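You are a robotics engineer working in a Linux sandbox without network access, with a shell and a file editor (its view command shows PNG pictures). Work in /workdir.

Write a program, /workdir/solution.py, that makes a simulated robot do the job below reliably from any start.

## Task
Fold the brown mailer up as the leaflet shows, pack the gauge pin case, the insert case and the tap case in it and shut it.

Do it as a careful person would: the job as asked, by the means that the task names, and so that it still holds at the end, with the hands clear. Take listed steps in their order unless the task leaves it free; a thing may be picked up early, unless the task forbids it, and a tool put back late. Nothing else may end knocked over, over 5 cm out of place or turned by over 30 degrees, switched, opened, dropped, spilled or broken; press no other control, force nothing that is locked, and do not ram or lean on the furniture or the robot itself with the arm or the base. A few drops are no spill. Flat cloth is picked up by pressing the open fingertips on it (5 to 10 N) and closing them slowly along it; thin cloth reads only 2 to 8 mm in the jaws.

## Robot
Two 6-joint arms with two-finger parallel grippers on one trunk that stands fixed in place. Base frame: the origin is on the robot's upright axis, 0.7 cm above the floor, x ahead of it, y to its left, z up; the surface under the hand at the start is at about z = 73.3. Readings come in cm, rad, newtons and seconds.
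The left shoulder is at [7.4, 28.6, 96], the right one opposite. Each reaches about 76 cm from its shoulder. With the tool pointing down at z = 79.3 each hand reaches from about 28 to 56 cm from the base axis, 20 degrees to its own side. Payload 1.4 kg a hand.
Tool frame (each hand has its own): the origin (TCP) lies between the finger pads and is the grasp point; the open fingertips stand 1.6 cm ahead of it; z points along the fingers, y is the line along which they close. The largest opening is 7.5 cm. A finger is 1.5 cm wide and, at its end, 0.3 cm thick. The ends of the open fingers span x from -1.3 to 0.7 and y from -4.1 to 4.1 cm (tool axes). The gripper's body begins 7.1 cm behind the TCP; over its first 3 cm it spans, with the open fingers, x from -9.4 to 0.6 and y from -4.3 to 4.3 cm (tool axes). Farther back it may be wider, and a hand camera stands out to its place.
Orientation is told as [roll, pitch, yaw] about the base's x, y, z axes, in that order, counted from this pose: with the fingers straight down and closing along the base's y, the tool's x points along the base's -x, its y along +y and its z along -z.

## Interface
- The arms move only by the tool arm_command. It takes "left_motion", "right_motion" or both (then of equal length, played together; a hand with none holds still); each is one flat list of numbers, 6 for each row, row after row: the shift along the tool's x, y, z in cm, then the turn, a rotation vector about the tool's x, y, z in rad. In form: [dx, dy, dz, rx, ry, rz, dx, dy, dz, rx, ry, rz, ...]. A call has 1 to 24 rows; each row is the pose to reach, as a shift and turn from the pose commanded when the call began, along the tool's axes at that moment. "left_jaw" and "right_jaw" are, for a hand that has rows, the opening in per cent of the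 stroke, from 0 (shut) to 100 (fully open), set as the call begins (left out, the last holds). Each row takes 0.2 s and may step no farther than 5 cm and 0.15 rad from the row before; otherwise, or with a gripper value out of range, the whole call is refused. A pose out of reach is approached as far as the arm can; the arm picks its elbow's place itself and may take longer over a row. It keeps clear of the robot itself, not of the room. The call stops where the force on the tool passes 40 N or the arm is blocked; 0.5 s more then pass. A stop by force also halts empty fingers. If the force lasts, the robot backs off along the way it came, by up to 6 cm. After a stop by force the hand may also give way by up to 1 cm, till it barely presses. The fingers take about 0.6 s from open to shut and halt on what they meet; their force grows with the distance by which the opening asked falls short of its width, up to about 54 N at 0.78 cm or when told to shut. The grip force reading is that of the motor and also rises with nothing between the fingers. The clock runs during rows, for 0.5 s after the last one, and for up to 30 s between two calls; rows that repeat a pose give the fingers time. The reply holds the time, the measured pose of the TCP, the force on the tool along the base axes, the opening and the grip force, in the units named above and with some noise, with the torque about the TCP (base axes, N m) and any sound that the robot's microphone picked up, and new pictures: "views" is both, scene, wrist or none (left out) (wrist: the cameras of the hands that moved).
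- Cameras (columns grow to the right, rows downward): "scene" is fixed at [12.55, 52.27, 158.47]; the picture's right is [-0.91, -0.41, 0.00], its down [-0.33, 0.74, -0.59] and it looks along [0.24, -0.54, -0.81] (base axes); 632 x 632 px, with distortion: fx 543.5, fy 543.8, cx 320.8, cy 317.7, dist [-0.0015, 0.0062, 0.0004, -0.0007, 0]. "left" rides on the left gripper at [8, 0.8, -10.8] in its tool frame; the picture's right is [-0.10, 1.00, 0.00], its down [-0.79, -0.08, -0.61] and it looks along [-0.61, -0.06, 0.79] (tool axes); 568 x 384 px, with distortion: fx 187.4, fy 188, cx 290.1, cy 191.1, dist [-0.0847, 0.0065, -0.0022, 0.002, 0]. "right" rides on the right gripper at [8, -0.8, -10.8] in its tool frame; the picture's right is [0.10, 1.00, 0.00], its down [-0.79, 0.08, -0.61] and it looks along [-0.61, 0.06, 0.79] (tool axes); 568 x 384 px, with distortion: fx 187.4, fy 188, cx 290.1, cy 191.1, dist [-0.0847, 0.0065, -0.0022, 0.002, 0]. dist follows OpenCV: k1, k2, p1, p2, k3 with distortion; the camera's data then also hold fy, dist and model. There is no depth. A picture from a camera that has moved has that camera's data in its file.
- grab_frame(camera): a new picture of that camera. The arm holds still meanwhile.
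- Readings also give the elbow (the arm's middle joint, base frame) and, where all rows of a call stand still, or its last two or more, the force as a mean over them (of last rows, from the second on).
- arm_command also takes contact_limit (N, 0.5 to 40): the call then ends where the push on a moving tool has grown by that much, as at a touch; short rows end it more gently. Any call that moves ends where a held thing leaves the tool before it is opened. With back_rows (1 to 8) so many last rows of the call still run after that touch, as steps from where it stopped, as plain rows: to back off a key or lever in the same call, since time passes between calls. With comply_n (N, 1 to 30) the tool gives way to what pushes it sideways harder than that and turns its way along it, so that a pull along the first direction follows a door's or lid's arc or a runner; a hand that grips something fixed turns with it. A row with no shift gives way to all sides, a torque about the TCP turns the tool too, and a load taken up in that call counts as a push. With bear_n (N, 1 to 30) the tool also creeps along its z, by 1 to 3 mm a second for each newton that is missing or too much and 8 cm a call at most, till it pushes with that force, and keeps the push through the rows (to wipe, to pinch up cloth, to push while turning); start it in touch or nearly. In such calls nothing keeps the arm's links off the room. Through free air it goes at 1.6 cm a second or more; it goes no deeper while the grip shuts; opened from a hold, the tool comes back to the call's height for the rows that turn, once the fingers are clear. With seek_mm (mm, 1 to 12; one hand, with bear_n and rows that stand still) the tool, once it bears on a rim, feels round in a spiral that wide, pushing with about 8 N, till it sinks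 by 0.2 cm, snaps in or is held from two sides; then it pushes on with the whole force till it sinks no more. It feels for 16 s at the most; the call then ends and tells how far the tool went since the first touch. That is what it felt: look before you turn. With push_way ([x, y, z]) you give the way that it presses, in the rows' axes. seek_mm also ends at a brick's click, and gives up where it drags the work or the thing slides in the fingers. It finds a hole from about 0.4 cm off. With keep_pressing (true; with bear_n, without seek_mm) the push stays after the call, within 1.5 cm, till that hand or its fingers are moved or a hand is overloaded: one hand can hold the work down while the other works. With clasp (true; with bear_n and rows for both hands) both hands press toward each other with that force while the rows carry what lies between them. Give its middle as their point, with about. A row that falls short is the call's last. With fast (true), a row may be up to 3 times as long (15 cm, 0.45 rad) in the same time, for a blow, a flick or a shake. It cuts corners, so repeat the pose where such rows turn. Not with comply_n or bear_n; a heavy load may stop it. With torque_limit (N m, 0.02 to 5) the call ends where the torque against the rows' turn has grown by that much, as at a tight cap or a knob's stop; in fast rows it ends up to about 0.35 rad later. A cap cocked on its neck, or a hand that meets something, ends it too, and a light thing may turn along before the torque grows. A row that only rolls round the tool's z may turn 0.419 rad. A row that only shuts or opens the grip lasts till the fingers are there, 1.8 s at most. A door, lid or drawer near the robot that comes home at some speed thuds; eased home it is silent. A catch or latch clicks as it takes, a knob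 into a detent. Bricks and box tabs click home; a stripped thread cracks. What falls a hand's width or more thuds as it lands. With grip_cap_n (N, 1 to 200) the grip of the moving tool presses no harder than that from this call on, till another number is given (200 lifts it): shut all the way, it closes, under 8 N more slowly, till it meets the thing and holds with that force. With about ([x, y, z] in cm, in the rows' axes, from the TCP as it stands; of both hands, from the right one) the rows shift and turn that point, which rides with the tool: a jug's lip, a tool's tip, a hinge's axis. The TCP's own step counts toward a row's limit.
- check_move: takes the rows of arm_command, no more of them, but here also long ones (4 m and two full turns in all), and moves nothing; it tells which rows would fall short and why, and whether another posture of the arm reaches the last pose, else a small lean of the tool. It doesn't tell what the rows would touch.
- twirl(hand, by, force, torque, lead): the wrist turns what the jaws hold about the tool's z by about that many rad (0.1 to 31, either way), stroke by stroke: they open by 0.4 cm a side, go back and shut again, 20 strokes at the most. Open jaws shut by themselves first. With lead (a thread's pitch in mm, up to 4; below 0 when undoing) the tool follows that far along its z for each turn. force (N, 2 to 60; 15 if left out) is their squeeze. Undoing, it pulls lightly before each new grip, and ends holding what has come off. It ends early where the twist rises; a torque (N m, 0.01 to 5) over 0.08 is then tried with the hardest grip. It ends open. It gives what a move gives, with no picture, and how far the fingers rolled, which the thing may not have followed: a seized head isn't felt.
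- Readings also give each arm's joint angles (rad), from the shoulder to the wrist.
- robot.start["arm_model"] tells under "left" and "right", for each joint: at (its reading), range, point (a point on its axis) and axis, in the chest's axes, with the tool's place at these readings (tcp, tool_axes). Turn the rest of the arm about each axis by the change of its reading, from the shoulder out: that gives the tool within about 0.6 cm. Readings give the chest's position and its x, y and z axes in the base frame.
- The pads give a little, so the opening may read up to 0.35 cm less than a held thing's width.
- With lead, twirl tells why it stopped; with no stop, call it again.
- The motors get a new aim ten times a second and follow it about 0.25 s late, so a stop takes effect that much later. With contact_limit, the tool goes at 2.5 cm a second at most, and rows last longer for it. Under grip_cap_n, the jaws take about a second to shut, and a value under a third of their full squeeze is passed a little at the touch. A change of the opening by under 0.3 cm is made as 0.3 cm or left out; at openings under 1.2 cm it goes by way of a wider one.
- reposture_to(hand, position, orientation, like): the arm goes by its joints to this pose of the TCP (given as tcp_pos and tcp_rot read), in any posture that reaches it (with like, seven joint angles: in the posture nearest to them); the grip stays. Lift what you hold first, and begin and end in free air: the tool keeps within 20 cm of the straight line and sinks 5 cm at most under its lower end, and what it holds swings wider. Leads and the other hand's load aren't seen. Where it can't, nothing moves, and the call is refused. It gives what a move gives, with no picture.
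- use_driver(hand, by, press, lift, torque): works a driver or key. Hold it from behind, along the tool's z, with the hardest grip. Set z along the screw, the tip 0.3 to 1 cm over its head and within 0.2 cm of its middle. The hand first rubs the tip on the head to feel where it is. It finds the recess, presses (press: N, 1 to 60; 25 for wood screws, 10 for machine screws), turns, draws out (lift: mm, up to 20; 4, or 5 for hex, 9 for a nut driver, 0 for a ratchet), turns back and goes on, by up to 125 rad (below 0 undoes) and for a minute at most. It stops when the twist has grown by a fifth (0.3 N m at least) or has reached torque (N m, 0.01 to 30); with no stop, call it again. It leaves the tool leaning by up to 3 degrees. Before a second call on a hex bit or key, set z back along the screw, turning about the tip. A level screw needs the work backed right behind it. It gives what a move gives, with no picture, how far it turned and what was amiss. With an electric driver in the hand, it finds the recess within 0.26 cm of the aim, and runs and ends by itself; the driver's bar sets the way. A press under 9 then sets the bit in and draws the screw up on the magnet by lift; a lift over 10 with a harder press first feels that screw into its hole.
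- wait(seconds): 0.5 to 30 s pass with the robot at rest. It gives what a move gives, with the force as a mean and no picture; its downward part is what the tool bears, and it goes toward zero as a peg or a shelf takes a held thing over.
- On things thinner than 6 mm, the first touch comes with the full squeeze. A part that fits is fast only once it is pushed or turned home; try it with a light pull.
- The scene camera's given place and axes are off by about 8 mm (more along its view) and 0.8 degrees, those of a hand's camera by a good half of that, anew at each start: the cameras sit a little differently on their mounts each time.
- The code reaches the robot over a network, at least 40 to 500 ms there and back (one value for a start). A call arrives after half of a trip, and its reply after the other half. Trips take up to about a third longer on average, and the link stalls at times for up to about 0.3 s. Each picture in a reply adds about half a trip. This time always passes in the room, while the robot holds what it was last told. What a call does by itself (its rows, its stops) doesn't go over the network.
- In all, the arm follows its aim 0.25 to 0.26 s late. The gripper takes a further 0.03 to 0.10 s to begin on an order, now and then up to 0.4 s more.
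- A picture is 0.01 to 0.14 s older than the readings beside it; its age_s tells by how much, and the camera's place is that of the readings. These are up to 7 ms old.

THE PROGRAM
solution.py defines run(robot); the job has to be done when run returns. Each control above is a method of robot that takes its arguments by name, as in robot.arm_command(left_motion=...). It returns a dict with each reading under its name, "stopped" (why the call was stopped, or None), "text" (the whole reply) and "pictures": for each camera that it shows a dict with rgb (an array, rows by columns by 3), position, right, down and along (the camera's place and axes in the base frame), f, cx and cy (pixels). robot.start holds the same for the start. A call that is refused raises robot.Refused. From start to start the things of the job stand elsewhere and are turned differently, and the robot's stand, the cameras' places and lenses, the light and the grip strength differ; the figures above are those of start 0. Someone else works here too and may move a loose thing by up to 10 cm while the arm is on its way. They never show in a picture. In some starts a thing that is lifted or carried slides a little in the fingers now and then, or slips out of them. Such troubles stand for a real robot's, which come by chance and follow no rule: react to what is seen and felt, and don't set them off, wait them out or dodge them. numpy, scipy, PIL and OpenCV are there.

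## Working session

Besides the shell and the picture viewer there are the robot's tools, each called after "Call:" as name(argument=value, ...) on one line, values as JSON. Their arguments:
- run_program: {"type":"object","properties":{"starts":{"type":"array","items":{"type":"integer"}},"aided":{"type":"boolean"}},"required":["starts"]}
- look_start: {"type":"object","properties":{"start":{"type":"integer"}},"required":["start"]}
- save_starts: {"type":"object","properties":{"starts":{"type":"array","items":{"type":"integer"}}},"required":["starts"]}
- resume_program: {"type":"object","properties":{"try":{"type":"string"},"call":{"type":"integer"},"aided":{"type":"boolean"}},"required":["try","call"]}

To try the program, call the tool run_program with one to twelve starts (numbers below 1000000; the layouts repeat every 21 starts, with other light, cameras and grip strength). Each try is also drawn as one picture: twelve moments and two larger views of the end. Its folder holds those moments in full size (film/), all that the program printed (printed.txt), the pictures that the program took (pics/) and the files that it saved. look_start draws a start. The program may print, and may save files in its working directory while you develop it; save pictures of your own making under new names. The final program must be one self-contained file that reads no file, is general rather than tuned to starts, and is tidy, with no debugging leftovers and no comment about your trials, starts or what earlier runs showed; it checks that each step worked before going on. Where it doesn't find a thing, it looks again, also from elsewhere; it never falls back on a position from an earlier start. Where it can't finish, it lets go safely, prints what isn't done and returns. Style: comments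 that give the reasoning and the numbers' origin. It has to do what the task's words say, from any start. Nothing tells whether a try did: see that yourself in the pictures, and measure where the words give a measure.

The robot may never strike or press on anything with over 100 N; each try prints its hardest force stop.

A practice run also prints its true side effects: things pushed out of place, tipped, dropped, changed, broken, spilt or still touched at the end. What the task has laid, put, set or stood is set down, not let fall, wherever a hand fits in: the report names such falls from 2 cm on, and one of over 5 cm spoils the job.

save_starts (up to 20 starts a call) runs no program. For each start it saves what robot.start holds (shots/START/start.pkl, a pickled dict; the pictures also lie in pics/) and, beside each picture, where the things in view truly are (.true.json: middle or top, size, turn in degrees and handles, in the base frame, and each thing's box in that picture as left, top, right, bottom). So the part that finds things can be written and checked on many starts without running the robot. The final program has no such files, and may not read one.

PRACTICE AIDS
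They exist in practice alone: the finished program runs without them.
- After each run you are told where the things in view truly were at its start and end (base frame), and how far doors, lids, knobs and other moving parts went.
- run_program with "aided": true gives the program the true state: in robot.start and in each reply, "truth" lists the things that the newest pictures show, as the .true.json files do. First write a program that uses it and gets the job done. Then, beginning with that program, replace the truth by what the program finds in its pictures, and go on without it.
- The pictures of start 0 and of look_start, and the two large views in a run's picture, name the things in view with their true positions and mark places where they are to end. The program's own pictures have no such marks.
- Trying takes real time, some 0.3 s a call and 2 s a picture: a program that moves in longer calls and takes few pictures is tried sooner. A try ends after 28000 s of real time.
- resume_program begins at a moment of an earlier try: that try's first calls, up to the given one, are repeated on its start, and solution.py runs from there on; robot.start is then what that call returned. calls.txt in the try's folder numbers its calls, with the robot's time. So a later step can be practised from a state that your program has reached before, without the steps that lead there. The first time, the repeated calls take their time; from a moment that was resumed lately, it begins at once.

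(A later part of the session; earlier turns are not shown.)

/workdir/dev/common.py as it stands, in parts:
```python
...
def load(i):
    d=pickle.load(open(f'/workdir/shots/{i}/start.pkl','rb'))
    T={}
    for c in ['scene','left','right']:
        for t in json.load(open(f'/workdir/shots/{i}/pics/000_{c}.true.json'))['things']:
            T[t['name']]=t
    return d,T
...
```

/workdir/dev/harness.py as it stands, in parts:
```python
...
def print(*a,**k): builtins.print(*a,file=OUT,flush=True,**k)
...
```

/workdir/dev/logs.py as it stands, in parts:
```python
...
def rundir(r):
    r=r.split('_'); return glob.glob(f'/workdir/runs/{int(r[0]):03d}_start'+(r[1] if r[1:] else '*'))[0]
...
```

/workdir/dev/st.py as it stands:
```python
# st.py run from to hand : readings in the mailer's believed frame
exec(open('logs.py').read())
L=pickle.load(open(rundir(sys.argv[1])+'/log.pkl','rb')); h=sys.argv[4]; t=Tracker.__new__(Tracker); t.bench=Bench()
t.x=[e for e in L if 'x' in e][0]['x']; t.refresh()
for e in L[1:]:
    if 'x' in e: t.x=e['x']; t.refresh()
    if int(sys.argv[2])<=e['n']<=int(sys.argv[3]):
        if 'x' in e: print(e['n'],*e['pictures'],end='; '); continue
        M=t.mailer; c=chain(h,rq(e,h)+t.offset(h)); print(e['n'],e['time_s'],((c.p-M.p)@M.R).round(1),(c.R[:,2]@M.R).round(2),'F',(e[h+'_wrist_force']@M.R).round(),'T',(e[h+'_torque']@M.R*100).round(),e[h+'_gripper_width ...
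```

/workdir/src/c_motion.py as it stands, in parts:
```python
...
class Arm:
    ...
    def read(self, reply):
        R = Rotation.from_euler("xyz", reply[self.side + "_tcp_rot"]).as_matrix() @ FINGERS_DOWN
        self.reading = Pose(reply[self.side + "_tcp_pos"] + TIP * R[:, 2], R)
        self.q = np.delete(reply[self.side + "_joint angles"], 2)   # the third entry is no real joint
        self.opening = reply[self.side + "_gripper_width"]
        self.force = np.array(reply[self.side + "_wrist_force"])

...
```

View /workdir/tmp/a.png

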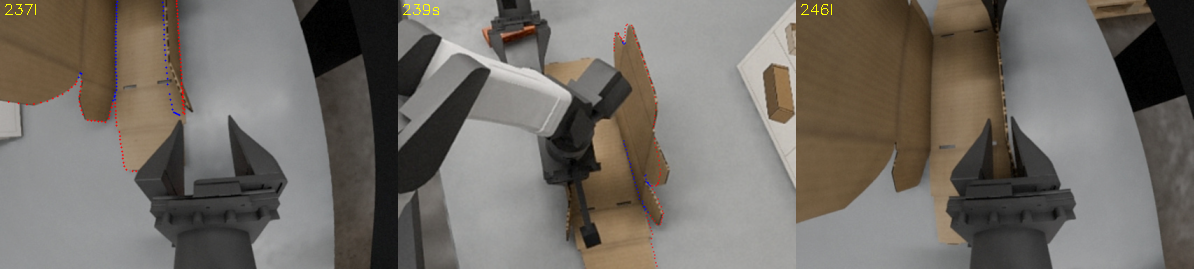

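```bash
cd /workdir/dev; cat > tx.py <<'EOF'
exec(open('logs.py').read())
L=pickle.load(open(rundir(sys.argv[1])+'/log.pkl','rb'))
for e in L[1:]:
    if str(e['n']) in sys.argv[2:]: print(e['n'],e['stopped'],[l for l in e['text'].split('\n') if l and not l.startswith(('left_','right_','left j','right j','time','chest','gripper_'))])
EOF
python3 tx.py 51_4 458 459 460 604; python3 st.py 51_4 455 464 left | cut -c1-110; grep -n '^45[89]\|^460' ../runs/051_start4/calls.txt | cut -c1-400
```

```text
458 None ['left hand out of reach, approached as far as the arm can: row 13 (row 13: the arm would meet the other arm; short by 0.4 cm and 0.035 rad)']
459 None ['left hand out of reach, approached as far as the arm can: row 1 (row 1: the arm would meet the other arm; short by 0.4 cm and 0.017 rad)']
460 None ['left hand out of reach, approached as far as the arm can: row 1 (row 1: the arm would meet the other arm; short by 0.4 cm and 0.017 rad)']
604 None ['right hand out of reach, approached as far as the arm can: row 4 (row 4: joint 4 at its end (1 is at the shoulder); short by 0.6 cm and 0.017 rad)']
455 left; 456 826.2 [-9.4 -1.2  3.1] [-0.    0.41 -0.91] F [-1. -3. -0.] T [-3.  1. -7.] 1.45 [0.65 0.53 1.96 
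457 left; 458 830.3 [-9.2 -1.1  2.5] [-0.22  0.39 -0.89] F [-8. -2. 11.] T [  -9. -243.  -42.] 1.52 [0.74 0.68
459 831.2 [-9.2 -1.1  2.5] [-0.22  0.39 -0.89] F [-6. -1. 13.] T [ -17. -228.  -35.] 1.52 [0.74 0.68 1.73 0.49
460 833.2 [-10.3  -2.2   1.2] [-0.31  0.38 -0.87] F [2. 0. 4.] T [ -4. -61.  21.] 2.48 [0.77 0.73 1.73 0.53 2.
461 834.4 [-10.4  -2.    1.5] [-0.28  0.37 -0.89] F [ 1. -1.  0.] T [ 7. -7.  7.] 2.44 [0.75 0.71 1.73 0.53 2.
462 835.3 [-10.2  -1.8   1.5] [-0.28  0.37 -0.89] F [0. 0. 1.] T [-6. 10. -2.] 2.44 [0.75 0.71 1.73 0.52 2.06 
463 836.3 [-10.2  -1.8   1.5] [-0.28  0.37 -0.89] F [0. 0. 0.] T [-3. 12.  0.] 2.44 [0.75 0.71 1.73 0.52 2.06 
464 838.0 [-10.1  -1.8   1.5] [-0.27  0.37 -0.89] F [ 1.  0. -0.] T [ 1. -2.  1.] 2.38 [0.75 0.71 1.73 0.52 2.
458:458 830.3 s arm_command
459:459 831.2 s arm_command
460:460 833.2 s arm_command
```

```bash
cd /workdir; wc src/*.py; cat src/c_motion.py
```

```text
   280   1715  12092 src/a_base.py
   414   2676  21730 src/b_vision.py
   287   1783  14505 src/c_motion.py
   223   1567  12240 src/d_survey.py
   352   2035  16775 src/e_plan.py
   180   1199   9648 src/f_walls.py
   174   1193   9014 src/g_sides.py
   219   1437  11328 src/h_cases.py
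   126    782   6236 src/i_lid.py
    87    464   4099 src/y_job.py
    12     46    408 src/z_run.py
  2354  14897 118075 total


# ------------------------------------------------------------------ moving

# The joints are springs with friction. Each stops short of its aim by LAG (rad) and gives way
# by 1 rad for STIFFNESS (N cm), so aims are set ahead by the lag and by the load to be borne.
LAG = vec(5.5, 20, 14, 14, 13.5, 13) / 1000
STIFFNESS = vec(8000, 8000, 8000, 1200, 1000, 1000)
FINGERS_DOWN = np.diag([-1.0, 1.0, -1.0])
CHEST_LOW, CHEST_HIGH = vec(-10, -42, 84), vec(16, 42, 89.5)
ARM_GAP = 2.0   # the robot refuses to bring its arms much nearer to each other than this


def between(a, b, share):
    return Pose(a.p + (b.p - a.p) * share, a.R @ turn(turn_of(a.R.T @ b.R) * share),
                a.push + (b.push - a.push) * share, a.twist + (b.twist - a.twist) * share)


def apart(a, b):
    return norm(a.p - b.p), norm(turn_of(a.R.T @ b.R))


def shifted(pose, by):
    return Pose(pose.p + by, pose.R)


def gap_between(spheres, others):
    centres = spheres[..., :3]
    square = dot(centres, centres)[..., None] - 2 * centres @ others[:, :3].T + dot(others[:, :3], others[:, :3])
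    return ((np.sqrt(abs(square)) - others[:, 3]).min(-1, initial=99) - spheres[..., 3]).min(-1)


def card_gap(spheres, mailer):
    return (mailer.distance(spheres[..., :3]).min(-1) - spheres[..., 3]).min(-1, initial=99)


def chest_gap(spheres):
    return (norm(spheres[..., :3] - np.clip(spheres[..., :3], CHEST_LOW, CHEST_HIGH)) - spheres[..., 3]).min(-1)


class Arm:
    """What one arm reads, where it is wanted, and what it has been told for that."""

    def __init__(self, side, reply):
        self.side = side
        self.read(reply)
        self.told = self.goal = self.reading
        self.loaded = self.q.copy()
        self.heading = np.zeros(6)
        self.lead = np.array([-LAG, LAG])
        self.load = np.zeros((0, 4))   # beads of a case in the jaws, in the tip's axes
        self.case = None               # its name, and the slant of the grip
        self.anchor = None             # where the hand took hold of the mailer

    def read(self, reply):
        R = Rotation.from_euler("xyz", reply[self.side + "_tcp_rot"]).as_matrix() @ FINGERS_DOWN
        self.reading = Pose(reply[self.side + "_tcp_pos"] + TIP * R[:, 2], R)
        self.q = np.delete(reply[self.side + "_joint angles"], 2)   # the third entry is no real joint
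        self.opening = reply[self.side + "_gripper_width"]
        self.force = np.array(reply[self.side + "_wrist_force"])

    def ahead(self):
        return self.lead.mean(0) + self.heading * (self.lead[1] - self.lead[0]) / 2

    def aim_for(self, goal, offset):
        """The pose to command next so that the hand truly comes to the goal."""
        q, room = joints_for(self.side, goal.p, goal.R)
        if room < -0.03:
            raise Trouble(f"the {self.side} hand cannot reach {goal.p.round()}")
        loaded = q - offset + jacobian(self.side, q).T @ np.r_[goal.push, goal.twist] / STIFFNESS
        self.heading = np.clip(self.heading + (loaded - self.loaded) / 0.003, -1, 1)
        self.loaded, self.goal = loaded, goal
        return Pose(*chain(self.side, np.clip(loaded + self.ahead(), Q_LOW + 0.01, Q_HIGH - 0.01))[:2])

    def learn(self, in_the_open):
        """Corrects the lead by what is still missing after a move. A miss too large for friction means
        a touch; in the open it means that the robot, after a stop, counts from a pose of its own."""
        miss = self.loaded - self.q
        if abs(miss).max() < 0.03:
            self.lead += 0.8 * miss * [self.heading < -0.9, self.heading > 0.9]
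            middle = np.clip(self.lead.mean(0), -0.025, 0.025)
            half = np.clip((self.lead[1] - self.lead[0]) / 2, 0.5 * LAG, 1.8 * LAG)
            self.lead = np.array([middle - half, middle + half])
        elif in_the_open:
            self.lead = np.array([-LAG, LAG])
            self.told = Pose(*chain(self.side, self.q + self.ahead())[:2])


class Cell:
    """The robot together with what is known of its surroundings."""

    def __init__(self, robot):
        self.robot = robot
        self.arms = {side: Arm(side, robot.start) for side in SIDE}
        self.tracker = Tracker(robot.start, {side: arm.reading for side, arm in self.arms.items()})
        self.bench = self.tracker.bench
        self.obstacles = {"leaflet": np.zeros((0, 4))}
        self.cases, self.inside = {}, {}
        self.free = np.ones(PLAN.shape[:2], bool)   # where on the bench things may lie
        self.match = 0.0                            # how much of the mailer's outline the last look found
        self.surveyed = False
        self.clicks = 0
        self.failures = 0                           # of the step in hand
        self.take(robot.start)

    @property
    def mailer(self):
        return self.tracker.mailer

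    def take(self, reply):
        self.reply = reply
        self.clicks += "click" in reply["text"]
        for side, arm in self.arms.items():
            arm.read(reply)

    def joints(self, side):
        return self.arms[side].q + self.tracker.offset(side)

    def pose(self, side):
        """Where the hand truly is, as far as is known."""
        return Pose(*chain(side, self.joints(side))[:2])

    def beads(self, side):
        return arm_beads(side, self.joints(side), self.arms[side].opening)

    def views(self, *cameras):
        for side, arm in self.arms.items():
            self.tracker.moved_to(side, arm.q)
        spheres = np.vstack([self.beads(side) for side in SIDE])
        return [self.tracker.view(name, self.robot.grab_frame(camera=name)["pictures"][name], spheres)
                for name in cameras or ("left", "right", "scene")]

    def move(self, paths, speed=5.0, jaws=None, **options):
        """Takes hands along straight lines through their lists of poses, in step, at so many
        cm/s (a radian counts as 14 cm). jaws gives openings in cm. False if the robot stopped."""
        jaws = jaws or {}
        legs = max(len(path) for path in paths.values())
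        aims = {side: [self.arms[side].told] for side in paths}
        for leg in range(legs):
            ends = {side: (self.arms[side].goal, path[min(leg, len(path) - 1)]) for side, path in paths.items()}
            length = max(max(apart(a, b)[0] + 0.3 * norm(a.push - b.push), 14 * apart(a, b)[1])
                         for a, b in ends.values())
            count = int(length / (0.2 * speed)) + 1
            for share in np.arange(1, count + 1) / count:
                steps = {side: (aims[side][-1], self.arms[side].aim_for(between(a, b, share), self.tracker.offset(side)))
                         for side, (a, b) in ends.items()}
                # A row may step 5 cm and 0.15 rad at most.
                parts = int(max(max(apart(a, b)[0] / 4.5, apart(a, b)[1] / 0.135) for a, b in steps.values())) + 1
                for side, (a, b) in steps.items():
                    aims[side] += [between(a, b, k / parts) for k in range(1, parts + 1)]
        aims = {side: rows[1:] for side, rows in aims.items()}
        while any(aims.values()):
            # Rotation vectors get ambiguous near half a turn, so a call turns by 2 rad at most.
            count = min([24] + [k for side, rows in aims.items() for k, row in enumerate(rows[:24])
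                                if apart(self.arms[side].told, row)[1] > 2])
            if not self.send({side: rows[:count] for side, rows in aims.items()}, jaws, options):
                return False
            aims, jaws = {side: rows[count:] for side, rows in aims.items()}, {}
        return True

    def send(self, aims, jaws, options):
        call = {side + "_jaw": float(np.clip(100 * opening / STROKE, 0, 100)) for side, opening in jaws.items()}
        for side, rows in aims.items():
            p, R = self.arms[side].told[:2]
            call[side + "_motion"] = [float(v) for row in rows for v in np.r_[
                (row.p - TIP * row.R[:, 2] - p + TIP * R[:, 2]) @ R, turn_of(R.T @ row.R)]]
        try:
            self.take(self.robot.arm_command(**call, **options))
        except self.robot.Refused as refusal:
            raise Trouble(f"a move was refused: {refusal}") from refusal
        cut_short = bool(self.reply["stopped"]) or "out of reach" in self.reply["text"]
        for side, rows in aims.items():
            arm = self.arms[side]
            arm.told = rows[-1]
            if self.reply["stopped"] or f"{side} hand out of reach" in self.reply["text"]:
                arm.told, arm.goal, arm.loaded = arm.reading, self.pose(side), arm.q
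        return not cut_short

    def grip(self, side, opening, **options):
        """Sets the jaws and gives them a second."""
        self.move({side: [self.arms[side].goal] * 4}, jaws={side: opening}, **options)
        return self.arms[side].opening

    def wait(self, seconds):
        self.take(self.robot.wait(seconds=seconds))

    def settle(self, *sides, within=0.12):
        """Works off what friction has left of a move through free air."""
        for attempt in range(4):
            off = [side for side in sides if apart(self.pose(side), self.arms[side].goal)[0] > within]
            for side in off:
                arm = self.arms[side]
                arm.learn(self.clearance(side, self.joints(side), arm.opening) > 2)
                wanted = joints_for(side, *arm.goal[:2])[0] - self.tracker.offset(side)
                arm.heading = np.where(abs(wanted - arm.q) > 0.002, np.sign(wanted - arm.q), arm.heading)
                arm.loaded = wanted
            if not off:
                return
            self.move({side: [self.arms[side].goal] * 2 for side in off})

    def clearance(self, side, q, opening):
        """The least gap between an arm at the postures q and all else."""
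        spheres = arm_beads(side, q, opening, self.arms[side].load)
        others = np.vstack([self.beads(OTHER[side]) + [0, 0, 0, ARM_GAP - 1.5], *self.obstacles.values()])
        return np.min([chest_gap(spheres), gap_between(spheres, others), self.work_gap(spheres, self.mailer)], 0)

    def bench_gap(self, spheres):
        return (spheres[..., 2] - spheres[..., 3]).min(-1) - self.bench.z

    def work_gap(self, spheres, mailer):
        return np.minimum(self.bench_gap(spheres), card_gap(spheres, mailer))

    def route(self, side, start, end, opening, berth=2.5):
        """Postures from start to end that keep a berth from everything, except next to the two ends."""
        tight = self.clearance(side, np.array([start, end]), opening)

        def line(a, b, step=0.035):
            return np.linspace(a, b, int(norm((a - b) * [1, 1, 1, 0.6, 0.5, 0.3]) / step) + 2)

        def free(a, b):
            for q in (line(a, b, 0.15), line(a, b)):
                need = np.minimum(tight[0] + 2 * berth * norm(q - start), tight[1] + 2 * berth * norm(q - end)) - 0.4
                if (self.clearance(side, q, opening) < np.minimum(need, berth)).any():
                    return False
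            return True

        # Two trees of free straight lines grow from the ends till one line joins them. A branch
        # either swings the joints or just shifts the hand, which is the way out of a narrow spot.
        rng = np.random.default_rng(0)
        trees, way = ([[start]], [[end]]), [start, end] if free(start, end) else None
        for attempt in range(500):
            if way:
                break
            own, other = trees[attempt % 2], trees[1 - attempt % 2]
            branch = own[rng.integers(len(own))]
            toward = (PARKED, (start + end) / 2)[rng.integers(2)]
            q = branch[-1] + (toward - branch[-1]) * rng.random() + rng.normal(0, rng.uniform(0.05, 0.45), 6)
            if rng.random() < 0.4:
                p, R = chain(side, branch[-1])[:2]
                q = joints_for(side, p + rng.normal(0, 3, 3), R)[0]
            q = np.clip(q, Q_LOW + 0.08, Q_HIGH - 0.08)
            if free(branch[-1], q):
                own.append(branch + [q])
                partner = min(other, key=lambda known: norm(known[-1] - q))
                if free(q, partner[-1]):
                    way = (own[-1] + partner[::-1])[::1 - 2 * (attempt % 2)]
        if not way and berth > 1:
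            return self.route(side, start, end, opening, berth - 0.8)
        if not way:
            raise Trouble(f"no free way for the {side} hand")
        k = 1
        while k < len(way) - 1:
            if free(way[k - 1], way[k + 1]):
                del way[k]
            else:
                k += 1
        return np.concatenate([line(a, b, 0.06)[1:] for a, b in zip(way, way[1:])])

    def doorstep(self, side, pose, opening):
        """A pose with more room round it than a tight one has, a straight step away."""
        ways = unit([-pose.R[:, 2], *(way for way in itertools.product((-1, 0, 1), (-1, 0, 1), (0, 1)) if any(way))])
        q, room = joints_for(side, pose.p + ways[:, None] * np.linspace(0, 3.5, 6)[:, None], pose.R)
        gaps = np.where(room > 0, self.clearance(side, q, opening), -9)
        best = np.argmax(gaps.mean(1) + 3 * gaps[:, 1:].min(1))
        return shifted(pose, 3.5 * ways[best]) if gaps[best, 0] < min(3, gaps[best, -1] - 0.5) else pose

    def travel(self, side, goal, opening=None):
        """Takes a hand through free air to a pose, around whatever is in the way."""
        arm, here = self.arms[side], self.pose(side)
        q, room = joints_for(side, goal.p, goal.R)
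        if room < 0:
            raise Trouble(f"the {side} hand cannot reach {goal.p.round()}")
        width = max(arm.opening, opening or 0)
        first, last = self.doorstep(side, here, arm.opening), self.doorstep(side, goal, width)
        start, end = (np.clip(joints_for(side, pose.p, pose.R)[0], Q_LOW, Q_HIGH) for pose in (first, last))
        way = chain(side, self.route(side, start, end, width))
        self.tracker.moved_to(side, q - self.tracker.offset(side))
        legs = [([first], 8, {})] * (first is not here)
        legs += [([Pose(p, R) for p, R in zip(way.p, way.R)], 22, {} if opening is None else {side: opening})]
        for path, speed, jaws in legs + [([goal], 8, {})] * (last is not goal):
            if not self.move({side: path}, speed, jaws):
                raise Trouble(f"the {side} hand was stopped on its way")
        self.settle(side, within=0.8)


# A posture high up on the arm's own side, from which its camera overlooks the middle of the bench.
PARKED = joints_for("left", vec(37, 17, 97), axes((0.3, -0.45, -1), (-0.6, 1, 0)))[0]
```

```bash
cd /workdir; cat src/e_plan.py
```

```text
# ------------------------------------------------------------------ planning

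# A stroke of work is a list of keys: a hand's pose and opening, the mailer's shape by then, and
# the other hand's pose while it holds the mailer. A way to do a stroke names the working hand,
# and makes the keys for a given mailer.
Key = namedtuple("Key", "pose opening mailer hold", defaults=(None,))
Way = namedtuple("Way", "side make")

PLACES = np.array(list(itertools.product(np.arange(30, 55, 2.0), np.arange(-24, 25, 4.0),
                                         np.radians(np.arange(-210, 31, 10)))))
BLANK_MIDDLE = vec(0, 4.5, 0)   # centre of the least circle round the flat blank


def ways(make, sides=SIDE, **choices):
    return [Way(side, partial(make, **dict(zip(choices, values))))
            for values in itertools.product(*choices.values()) for side in sides]


def sided_ways(make, side, **choices):
    return ways(partial(make, side=side), [side], **choices)


def stacked(keys):
    return np.array([key.pose.p for key in keys]), np.array([key.pose.R for key in keys])


def ease(cell, side, p, R):
    """How freely an arm passes through poses (..., K): its least room at the joints' limits
    (0.1 rad counts 1) and at the chest (1 is 2 cm). A low fingertip must be over the bench."""
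    q, room = joints_for(side, p, R)
    over_bench = np.where(p[..., 2] < cell.bench.z + 0.6, cell.bench.inward(p) - 4, 9)
    result = np.minimum(10 * room, over_bench).min(-1) - 9.0 * (abs(np.diff(q[..., 5])) > 2).any(-1)
    result, some = np.array(result), result > 0
    result[some] = np.minimum(result[some], chest_gap(arm_beads(side, q[some], 0)).min(-1) - 1)
    return result


def swept(side, keys):
    """The arm's beads at each key."""
    postures = joints_for(side, *stacked(keys))[0] if keys else []
    return [arm_beads(side, q, key.opening) for q, key in zip(postures, keys)]


def margin(cell, side, keys, first=FINGER_BEADS):
    """A stroke's least room to spare, from the bead `first` on. 1 is just enough, 3 plenty."""
    result = min(ease(cell, side, *stacked(keys)), 3)
    if result > 0:
        for spheres, key in zip(swept(side, keys), keys):
            # The beads stand out a little beyond the hand, and card may be brushed.
            result = min(result, 0.5 + 2 * cell.bench_gap(spheres[first:]), 1.7 + 2 * card_gap(spheres[first:], key.mailer),
                         gap_between(spheres, cell.obstacles["leaflet"]) - 1)
    return result


def holding(keys):
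    """The same stroke as the holding hand sees it."""
    return [Key(key.hold, 0.3, key.mailer) for key in keys if key.hold]


def working(keys):
    return [key for key in keys if key.pose]


def joint_margin(cell, side, keys):
    """The margin of both hands, between them, and between the mailer and the leaflet."""
    result, both = margin(cell, side, working(keys)), [key for key in working(keys) if key.hold]
    if both and result > 0:
        gaps = map(gap_between, swept(side, both), swept(OTHER[side], holding(both)))
        result = min(result, margin(cell, OTHER[side], holding(keys)), min(gaps) - ARM_GAP - 0.5)
    if result > 0:
        gaps = [card_gap(cell.obstacles["leaflet"], key.mailer) for key in keys]
        result = min(result, 1.5 + min(gaps) - min(gaps[0], 0.5))
    return result


def ranked(cell, options, mailer):
    """(margin, way) for the ways that will do, the best first."""
    rated = [(joint_margin(cell, way.side, way.make(mailer)), way) for way in options]
    return sorted((pair for pair in rated if pair[0] >= 1), key=lambda pair: -min(pair[0], 2.5))


def will_do(cell, options, mailer):
    return any(joint_margin(cell, way.side, way.make(mailer)) > 1.3 for way in options)


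def carried_to(mailer, places, points):
    """Where points that ride with the mailer come to lie for each of its places."""
    spin = turn((places[:, 2:] - mailer.place[2]) * UP)
    return (points - mailer.p * [1, 1, 0]) @ spin.transpose(0, 2, 1) + places[:, None] * [1, 1, 0], spin


def ease_at(cell, side, keys, places):
    if not keys:
        return 9
    p, R = stacked(keys)
    p, spin = carried_to(cell.mailer, places, p)
    return ease(cell, side, p, spin[:, None] @ R)


def outline_beads(mailer, places):
    points = carried_to(mailer, places, mailer.spread(EDGE_POINT[::6], EDGE_PANEL[::6]))[0]
    return np.concatenate([points, 0.5 + 0 * points[..., :1]], -1)


def standing_room(cell, mailer, places):
    """How well the mailer stays on the bench and off the leaflet at each place; 1 is enough."""
    room = cell.bench.inward(carried_to(mailer, places, mailer.point([BLANK_MIDDLE / 2]))[0][:, 0]) - 7.5
    if mailer.angles["back wall"] > 70:
        corners = carried_to(mailer, places, mailer.point(PANELS["floor"].outline))[0]
        room = cell.bench.inward(corners).min(-1) - 1.5
    return np.minimum(room, [gap_between(spheres, cell.obstacles["leaflet"][::6]) + 0.3
                             for spheres in outline_beads(mailer, places)])


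def arrange(cell, *strokes):
    """The best way to do the first stroke, with no case in its path. If there is none, the mailer
    is moved, to a place that suits the other strokes as well if that can be."""
    for attempt in range(16):
        mailer = cell.mailer
        here = ranked(cell, strokes[0], mailer)
        if here:
            way = here[cell.failures // 2 % len(here)][1]   # each way gets two tries
            side, keys = way.side, way.make(mailer)
            hands = [*swept(side, working(keys)), *swept(OTHER[side], holding(keys))]
            if make_room(cell, hands, [key.mailer for key in keys]):
                continue
            return way
        room = np.minimum(standing_room(cell, mailer, PLACES) + 1, 3)
        for options in strokes:
            some, best = room > 1, 0
            for way in options:
                keys = way.make(mailer)
                best = np.maximum(best, np.minimum(ease_at(cell, way.side, working(keys), PLACES[some]),
                                                   ease_at(cell, OTHER[way.side], holding(keys), PLACES[some])))
            room[some] = np.minimum(room[some], best)
        cost = norm((PLACES - mailer.place)[:, :2]) / 12 + abs(wrap(PLACES[:, 2] - mailer.place[2])) - 1.5 * room
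        order = [k for k in np.argsort(cost) if room[k] > 1.2]
        goal = next((PLACES[k] for k in order[:30] + order[30::5]
                     if all(will_do(cell, options, mailer.put(PLACES[k])) for options in strokes)), None)
        if goal is not None:
            (carry if mailer.angles["front wall"] > 70 else drag)(cell, goal)
        elif len(strokes) > 1:
            strokes = strokes[:-1]
        else:
            break
    raise Trouble("the mailer cannot be brought within reach")


def watching(cell, side, target, swing):
    """A pose high up, with the arm swung so many degrees inward, whose camera faces the target."""
    out = vec(cosd(swing), -SIDE[side] * sind(swing), 0)
    tip = SHOULDER * [1, SIDE[side], 0] + 32 * out + (cell.bench.z + 23) * UP
    sight = unit((target - tip) * [1, 1, 0])
    return Pose(tip, axes(0.25 * out + 0.25 * sight - UP, -sight - 0.7 * out))


def stand_by(cell, side, keys=(), target=None):
    """Takes an idle hand out of the way of the other hand's keys, to where it can watch."""
    others = np.vstack([cell.beads(OTHER[side]), *swept(OTHER[side], keys)])
    for swing in range(20, -70, -15):
        pose = watching(cell, side, cell.mailer.p if target is None else target, swing)
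        spheres = swept(side, [Key(pose, STROKE, None)])[0]
        if min([gap_between(spheres, others) - ARM_GAP - 2, cell.work_gap(spheres, cell.mailer)]
               + [cell.work_gap(spheres, key.mailer) for key in keys]) > 3:
            break
    if apart(pose, cell.pose(side))[0] > 2:
        cell.travel(side, pose)


def approach(cell, way):
    """Brings a hand to its first key, and corrects it by what the cameras see from there.
    Returns the keys for the mailer as it now lies."""
    keys = way.make(cell.mailer)
    cell.travel(way.side, keys[0].pose, None if len(cell.arms[way.side].load) else keys[0].opening)
    look(cell)
    fresh = way.make(cell.mailer)
    if apart(fresh[0].pose, keys[0].pose)[0] > 1.5:
        raise Trouble("the mailer is not where it was")
    cell.move({way.side: [fresh[0].pose]})
    cell.settle(way.side)
    return fresh


def follow(cell, side, keys, speed=4.0, **options):
    if not cell.move({side: [key.pose for key in keys]}, speed, **options):
        raise Trouble(f"the {side} hand was stopped")


def withdraw(cell, side, far=3.0, opening=None):
    """Takes the load off a hand and draws it back along its fingers."""
    goal = cell.arms[side].goal
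    if opening is not None:
        cell.move({side: [shifted(goal, 0)]}, 8)
        cell.grip(side, opening)
        cell.arms[side].anchor = None
    cell.move({side: [shifted(goal, 0), shifted(goal, -far * goal.R[:, 2])]}, 8)


def let_go(cell, side):
    withdraw(cell, side, 4, 2.6)


# Where the jaws pinch a long wall or its ear: how far along, and how steeply the fingers come in.
Grasp = namedtuple("Grasp", "panel along slant camera")


def grasp_pose(mailer, grasp, back=0.0, press=0.0, balance=0.0):
    """The hand on a wall. It presses the floor onto the bench `balance` in from that wall's crease."""
    s = 1 if "back" in grasp.panel else -1
    fingers = vec(-grasp.camera * cosd(grasp.slant), -s * sind(grasp.slant), 0)
    pose = mailer.pose(vec(grasp.along, s * (HALF_DEPTH + 3.4), 0) - back * fingers, fingers, (grasp.camera, 0, 0),
                       panel=grasp.panel)
    answer = mailer.point((np.clip(grasp.along, -9, 9), s * (HALF_DEPTH - balance), 0))
    return Pose(pose.p, pose.R, -press * UP, np.cross(answer - pose.p, -press * UP))


def pinch(cell, side):
    if cell.grip(side, 0, grip_cap_n=200) < 0.12:   # card reads 0.26
        let_go(cell, side)
        raise Trouble(f"the {side} hand has missed the card")


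def riding(pose, panel, before, after):
    """A pose that keeps its place on a panel while the mailer changes."""
    origin, M = before.frames[panel]
    return after.pose((pose.p - origin) @ M, pose.R[:, 2] @ M, pose.R[:, 0] @ M, panel=panel)


def squared(mailer):
    return mailer.bent({"front wall": 90})


def hold_keys(mailer, grasp):
    """The first keys of a two-handed stroke: the holder comes down on the front wall and sets it upright."""
    return [Key(None, 0, shape, grasp_pose(shape, grasp, back))
            for shape, back in ((mailer, 4), (mailer, 0), (squared(mailer), 0))]


def take_hold(cell, way):
    """The other hand pinches the front wall. Returns the way that is left for the working hand."""
    holder = OTHER[way.side]
    stand_by(cell, way.side, holding(way.make(cell.mailer)))
    keys = approach(cell, Way(holder, lambda mailer: [key._replace(opening=2.6) for key in holding(way.make(mailer))]))
    follow(cell, holder, keys[1:2])
    pinch(cell, holder)
    cell.arms[holder].anchor = keys[2].pose
    follow(cell, holder, keys[2:3])
    cell.settle(holder, within=0.2)
    cell.tracker.assume({"front wall": 90}, 1.5)
    look(cell, shift=1.5)
    return Way(way.side, lambda mailer: working(way.make(mailer)))


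# ------------------------------------------------------------------ moving the mailer

DRAG_PRESS = 8.0        # clearly more than the joints' friction
BENCH_FRICTION = 0.5
DRAG_SPOTS = [vec(x, y, HALF_CARD) for x, y in ((-19, 0), (19, 0), (-12.5, 0), (12.5, 0), (0, 0), (-6, -8), (6, -8),
                                                (-6, 8), (6, 8), (-6, 17), (6, 17), (0, 24))]


def upright(side, tip, push=(0, 0, 0)):
    """The hand pointing down with its camera toward its shoulder; far out it leans to reach."""
    out = (tip - SHOULDER * [1, SIDE[side], 1]) * [1, 1, 0]
    lean = np.clip((norm(out) - 36) * 1.5, 0, 50)
    return Pose(tip, axes(sind(lean) * unit(out) - cosd(lean) * UP, -out), vec(*push))


def drag_keys(side, mailer, places, spot):
    tips = carried_to(mailer, places, mailer.point([spot]))[0][:, 0]
    pushes = DRAG_PRESS * (BENCH_FRICTION * unit(np.gradient(tips, axis=0)) - UP)
    poses = [upright(side, tips[0] + 2 * UP), upright(side, tips[0]), upright(side, tips[0], -DRAG_PRESS * UP)]
    poses += [upright(side, tip, push) for tip, push in zip(tips, pushes)]
    poses += [upright(side, tips[-1], -DRAG_PRESS * UP), upright(side, tips[-1]), upright(side, tips[-1] + 3 * UP)]
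    return [Key(pose, 0, mailer.put(place)) for pose, place in zip(poses, [places[0]] * 3 + [*places] + [places[-1]] * 3)]


def legs_toward(cell, goal):
    """Rows of places that lead toward a goal and keep the mailer on the bench, the longest first."""
    mailer = cell.mailer
    start, end = mailer.point(BLANK_MIDDLE), mailer.put(goal).point(BLANK_MIDDLE)
    swing = wrap(goal[2] - mailer.place[2])
    least = min(standing_room(cell, mailer, mailer.place[None])[0] - 0.3, 0)
    detours = sorted(itertools.product((-8, -4, 0, 4, 8), (-12, -6, 0, 6, 12), [0]), key=norm)
    for limit, detour in [(2.4, detours[0]), *itertools.product((1.3, 0.9, 0.5, 0.0), detours)]:
        shares = np.linspace(0, 1, 6)[:, None]
        yaws = mailer.place[2] + np.clip(swing, -limit, limit) * shares
        places = start + (end + detour - start) * shares - turn(yaws * UP) @ BLANK_MIDDLE
        places[:, 2:] = yaws
        if standing_room(cell, mailer, places).min() >= least and norm((places[-1] - places[0]) * [1, 1, 15]) > 0.5:
            yield places


def plan_drag(cell, goal):
    """The longest drag toward a place that two fingertips can make: its places, and both hands' keys."""
    mailer = cell.mailer
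    spots = [spot for spot in DRAG_SPOTS if mailer.distance(mailer.point(spot)).min() < 0.1]
    for places in legs_toward(cell, goal):
        strokes = {side: [drag_keys(side, mailer, places, spot) for spot in spots] for side in SIDE}
        strokes = [[(keys, swept(side, keys)) for keys in strokes[side] if margin(cell, side, keys, TIP_BEADS) > 1]
                   for side in SIDE]
        pairs = [(norm(left[1].pose.p - right[1].pose.p), left, right)
                 for (left, own), (right, other) in itertools.product(*strokes)
                 if min(map(gap_between, own, other)) > ARM_GAP + 2]
        span, left, right = max(pairs, key=lambda pair: pair[0], default=(0, 0, 0))
        if span > 17:   # wide enough to turn the blank with little force
            return places, {"left": left, "right": right}
    raise Trouble("the blank cannot be dragged from where it lies")


def drag(cell, goal):
    places, strokes = plan_drag(cell, goal)
    if make_room(cell, [], [*map(cell.mailer.put, places)]):
        return
    print('  drag',cell.mailer.place*[1,1,57.3],places[-1]*[1,1,57.3],'goal',goal*[1,1,57.3])
    for side in sorted(SIDE, key=lambda side: -gap_between(swept(side, strokes[side])[0], cell.beads(OTHER[side]))):
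        cell.travel(side, strokes[side][0].pose, 0)
    look(cell)
    if norm((cell.mailer.place - places[0]) * [1, 1, 0]) + 20 * abs(wrap(cell.mailer.place - places[0])[2]) < 1.5:
        cell.move({side: [key.pose for key in keys] for side, keys in strokes.items()}, 7)
        cell.tracker.expect(cell.mailer.put(places[-1]), 2)
        look(cell, shift=4)
        tell(cell,f'dragged {cell.match:.2f}')


def carry_keys(mailer, places, along, slant, camera):
    grasp = Grasp("front wall", along, slant, camera)
    shapes = [mailer, mailer, *map(mailer.put, places[1:]), mailer.put(places[-1])]
    return [Key(grasp_pose(shape, grasp, back), 2.6, shape) for shape, back in zip(shapes, [4] + [0] * len(places) + [4])]


def carry(cell, goal):
    """Once the front wall stands, one hand slides the mailer by it."""
    for places in legs_toward(cell, goal):
        options = ways(partial(carry_keys, places=places), slant=(75, 60, 90), along=(-4, 4), camera=(-1, 1))
        for _, way in ranked(cell, options, cell.mailer)[:1]:
            if make_room(cell, swept(way.side, way.make(cell.mailer)), [*map(cell.mailer.put, places)]):
                return
            print('  carry',way.side,{k:v for k,v in way.make.keywords.items() if k!='places'},places[-1]*[1,1,57.3],'goal',goal*[1,1,57.3])
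            stand_by(cell, OTHER[way.side], way.make(cell.mailer))
            keys = approach(cell, way)
            follow(cell, way.side, keys[1:2])
            pinch(cell, way.side)
            follow(cell, way.side, keys[2:-1], 8); hand(cell,way.side,'carried')
            let_go(cell, way.side)
            cell.tracker.expect(keys[-1].mailer, 2)
            look(cell, shift=3)
            tell(cell,f'carried {cell.match:.2f}')
            return
    raise Trouble("the mailer cannot be carried from where it stands")
```

```bash
cd /workdir; cat src/g_sides.py
```

```text
# ------------------------------------------------------------------ the ears and side walls

def holds(side):
    """Where the other hand may hold the front wall, well away from the working one."""
    s = SIDE[side]
    return [Grasp("front wall", 5.0 * s, slant, camera * s) for slant, camera in ((60, 1), (45, 1), (110, -1))]


def hem_keys(mailer, flap, hand, top):
    """Folds a flap far over with little load on the rest of the mailer. With the jaws open, one
    finger sweeps it past the upright and moves in over it; the jaws then shut on flap and parent,
    till the flap stands at `top` degrees. hand(angle) gives the point of the crease that the
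    finger circles and, in the floor's axes, the hand's axes."""
    parent, outward = PANELS[flap][:2]
    opening, inward, start = 5.3, 3.0, mailer.angles[flap]
    gap = inward * np.tan(np.radians(180 - top)) + 2 * HALF_CARD

    def key(out, over, angle, jaws=opening, back=0.0):
        """out and over place the leading finger's pad, at the corner that is 0.35 ahead of its tip."""
        at, R = hand(angle)
        R = mailer.R @ R
        leading = R[:, 1] * np.sign(R[:, 1] @ mailer.frames[parent][1][:, 2])
        tip = mailer.point(at + (out + 0.35) * outward + over * UP, parent) - jaws / 2 * leading - back * R[:, 2]
        return Key(Pose(tip, R), jaws, mailer.bent({flap: max(angle, start)}))

    behind = min(5 * sind(start), 0) - 1.4
    keys = [key(4.2, behind, 0, back=3), key(4.2, behind, 0)]
    keys += [key(reach * cosd(angle), reach * sind(angle) - 0.4, angle) for angle, reach in ((30, 4.2), (60, 4.2), (90, 4.1))]
    keys += [key(-2, 3.5, 120), key(-inward, 3, 130), key(-inward, gap - HALF_CARD, top, gap), key(-inward, 3, 130)]
    return keys + [key(1.5, 3, 90), key(3, 3, 90, back=4)]


def hem(cell, way):
    side = way.side
    keys = approach(cell, way)
    follow(cell, side, keys[1:-4])
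    cell.settle(side, within=0.25); hand(cell,side,'over')
    follow(cell, side, keys[-4:-3], 1, jaws={side: keys[-4].opening}, grip_cap_n=15)
    cell.wait(DWELL); hand(cell,side,'squeezed'); snap(cell,'squeezed',side)
    follow(cell, side, keys[-3:], 6, jaws={side: keys[-1].opening})
    expect_rest(cell, keys[-4].mailer)


def with_hold(keys, mailer, held):
    return hold_keys(mailer, held) + [key._replace(hold=grasp_pose(squared(key.mailer), held)) for key in keys]


def ear_keys(mailer, side, wall, camera, roll, held):
    """The sweep goes by the ear's lower corner. Pushed higher up, the ear would tip its wall over
    and jam on the side wall."""
    s, up = SIDE[side], PANELS[wall + " wall"].outward
    # The fingers' heels have to clear the side wall in front, and the wrist the lid's wing behind.
    course = {"front": ((1.2, 1.5, 3.1), (53, 52, 44)), "back": ((1.1, 1.3, 2.8), (50, 49, 39))}[wall]

    def hand(angle):
        height, slant = (np.interp(angle, (0, 50, 110), values) for values in course)
        return (vec(-9.5 * s, 0, 0) + (HALF_DEPTH + height) * up,
                axes((s * cosd(slant), 0, -sind(slant)), (0, -roll, camera)))

    return with_hold(hem_keys(squared(mailer), f"{side} {wall} ear", hand, 148), mailer, held)


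def ear_ways(side, wall):
    return sided_ways(partial(ear_keys, wall=wall), side, camera=(1, -1), roll=(0, 0.15), held=holds(side))


def side_fold(side, outer, top, inner):
    return {side + " outer wall": outer, side + " wall top": top, side + " inner wall": inner}


LOCKED = (89.6, 78.5, 101)   # the tabs bottom out before the wall's top is level


def side_states(side):
    """A side wall is either locked or has sprung back."""
    sprung = [side_fold(side, outer, 0.6 * roll, roll) for outer in range(0, 61, 6) for roll in (0, 20, 45, 65)]
    return sprung + [side_fold(side, *LOCKED)]


def side_keys(mailer, side, lean, held):
    """The holder rolls the mailer so that a finger gets under the inner wall. That finger lifts the
    outer wall against the ears, rolls the inner wall over them and pushes it down. The tabs then
    ride on the floor; the jaws clamp both walls and roll inward, which shears the inner one home."""
    s = SIDE[side]

    def key(shape, tip, steep, opening=0.0, press=0.0, torque=0.0, finger=1):
        """The tip is that of the leading finger (1) or of the trailing one (-1)."""
        fingers = cosd(lean) * vec(s * cosd(steep), 0, -sind(steep)) + vec(0, sind(lean), 0)
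        middle = tip - finger * opening / 2 * vec(s * sind(steep), 0, cosd(steep))
        return Key(mailer.pose(middle, fingers, (0, -1, 0), -press * UP, (0, s * torque, 0)), opening, shape)

    def pushing(fold, wall, along, *hand, **more):
        shape = mailer.bent(fold)
        return key(shape, (shape.point((-along * s, -1, -0.4), side + wall) - mailer.p) @ mailer.R, *hand, **more)

    if mailer.angles[side + " inner wall"] < 25:
        flat = mailer.angles[side + " outer wall"] < 12
        rolled = mailer.tilted((0, 9 * s * flat, 0), (HALF_WIDTH * s, 0, 0))
        keys = [key(rolled, vec(-24.5 * s, -1, 1.8), 38), key(rolled, vec(-19 * s, -1, 1.3), 38)]
        keys += [pushing(side_fold(side, outer, outer / 6, outer / 6), " inner wall", 19.3, max(38, 0.9 * outer))
                 for outer in (18, 36, 54, 72, 90)]
        keys += [pushing(side_fold(side, 90, roll, roll), " inner wall", 19.3, 90, 4.5, press)
                 for roll, press in ((32, 1), (45, 4), (57, 4))]
    else:
        # A wall that has sprung open again is pushed up by the trailing finger.
        start = mailer.angles[side + " outer wall"]
        keys = [pushing({side + " outer wall": outer}, " outer wall", 14.3, 45, 5.5, finger=-1)
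                for outer in np.linspace(max(start - 20, 15), 90, 4)]
        keys[0] = keys[0]._replace(mailer=mailer)
        keys += [pushing(side_fold(side, 90, 60, 65), " outer wall", 13.8, 70, 5.5, 2, finger=-1)]
    done = mailer.bent(side_fold(side, *LOCKED))
    keys += [key(done, vec(-10.05 * s, -1, z), 90, opening, press, finger=-1)
             for z, opening, press in ((3.2, 4.5, 3), (2.8, 3.0, 2), (3.3, 1.6, 0))]
    # Three layers are 0.9 thick; asked for 0.75, the jaws press with some 30 N.
    keys += [key(done, vec(-9.85 * s, -1, 3.3), steep, 0.75, press, torque, finger=-1)
             for steep, press, torque in ((90, 0, 0), (103, 9, 110))]
    keys += [key(done, vec(-10.95 * s, -1, z), 90, 3.0, finger=-1) for z in (3.3, 8.5)]
    return with_hold(keys, mailer, held)


def side_ways(side):
    return sided_ways(side_keys, side, lean=(25, 35), held=holds(side))


def later_strokes():
    return [options for side in SIDE for options in (ear_ways(side, "front"), ear_ways(side, "back"), side_ways(side))]


def fold_ear(cell, side, wall):
    way = arrange(cell, ear_ways(side, wall), *later_strokes()); print('  ear',side,way.make.keywords)
    hem(cell, take_hold(cell, way))
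    let_go(cell, OTHER[side])
    cell.tracker.assume({name: min(cell.mailer.angles[name], 87) for name in ("front wall", "back wall")}, 4)
    look(cell, anywhere(f"{side} {wall} ear", -20, 120), shift=1.5); tell(cell,f'{cell.match:.2f}')


def work_jaws(cell, side, keys, speed=3.0):
    """Follows keys with their openings. The robot stops when card slips in the jaws; here it is meant to."""
    for opening, run in itertools.groupby(keys, lambda key: round(key.opening, 2)):
        path = [key.pose for key in run]
        for attempt in range(4):
            if cell.move({side: path + path[-1:] * 2}, speed, {side: opening}, grip_cap_n=200):
                break
            if "left the tool" not in cell.reply["text"]:
                raise Trouble(f"the {side} hand was stopped")
            path = path[np.argmin([apart(pose, cell.pose(side))[0] for pose in path]):]
        hand(cell,side); snap(cell,f'grip {cell.reply[side+"_grasp_force"]}',side)


def fold_side(cell, side):
    way = arrange(cell, side_ways(side)); print('  side',side,way.make.keywords)
    holder, clicks = OTHER[side], cell.clicks
    keys = approach(cell, take_hold(cell, way))
    level = cell.arms[holder].goal
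    cell.move({holder: [riding(level, "floor", cell.mailer, keys[0].mailer)]})
    cell.settle(holder, within=0.2)
    follow(cell, side, keys[1:2])
    cell.move({side: [keys[2].pose], holder: [level]}, 4)
    cell.tracker.assume(side_fold(side, *LOCKED), 1)
    work_jaws(cell, side, keys[3:-5])
    loose, clamped, rolled = keys[-5:-2]
    for effort in (1.0, 1.3, 1.6):
        harder = rolled._replace(pose=between(clamped.pose, rolled.pose, effort))
        work_jaws(cell, side, [loose, *[clamped] * 5, *[harder] * 4])
        # The jaws open as the load comes off: rolling back in their grip would draw the tabs out.
        work_jaws(cell, side, [keys[-2]._replace(opening=2.4)], 8)
        if cell.clicks > clicks:
            break
    work_jaws(cell, side, keys[-1:])
    let_go(cell, holder)
    cell.tracker.assume({"front wall": 89.5, "back wall": 88.5}, 1)
    look(cell, *[side_states(side)] * (cell.clicks == clicks), shift=1.5); tell(cell,f'{cell.match:.2f}')
```

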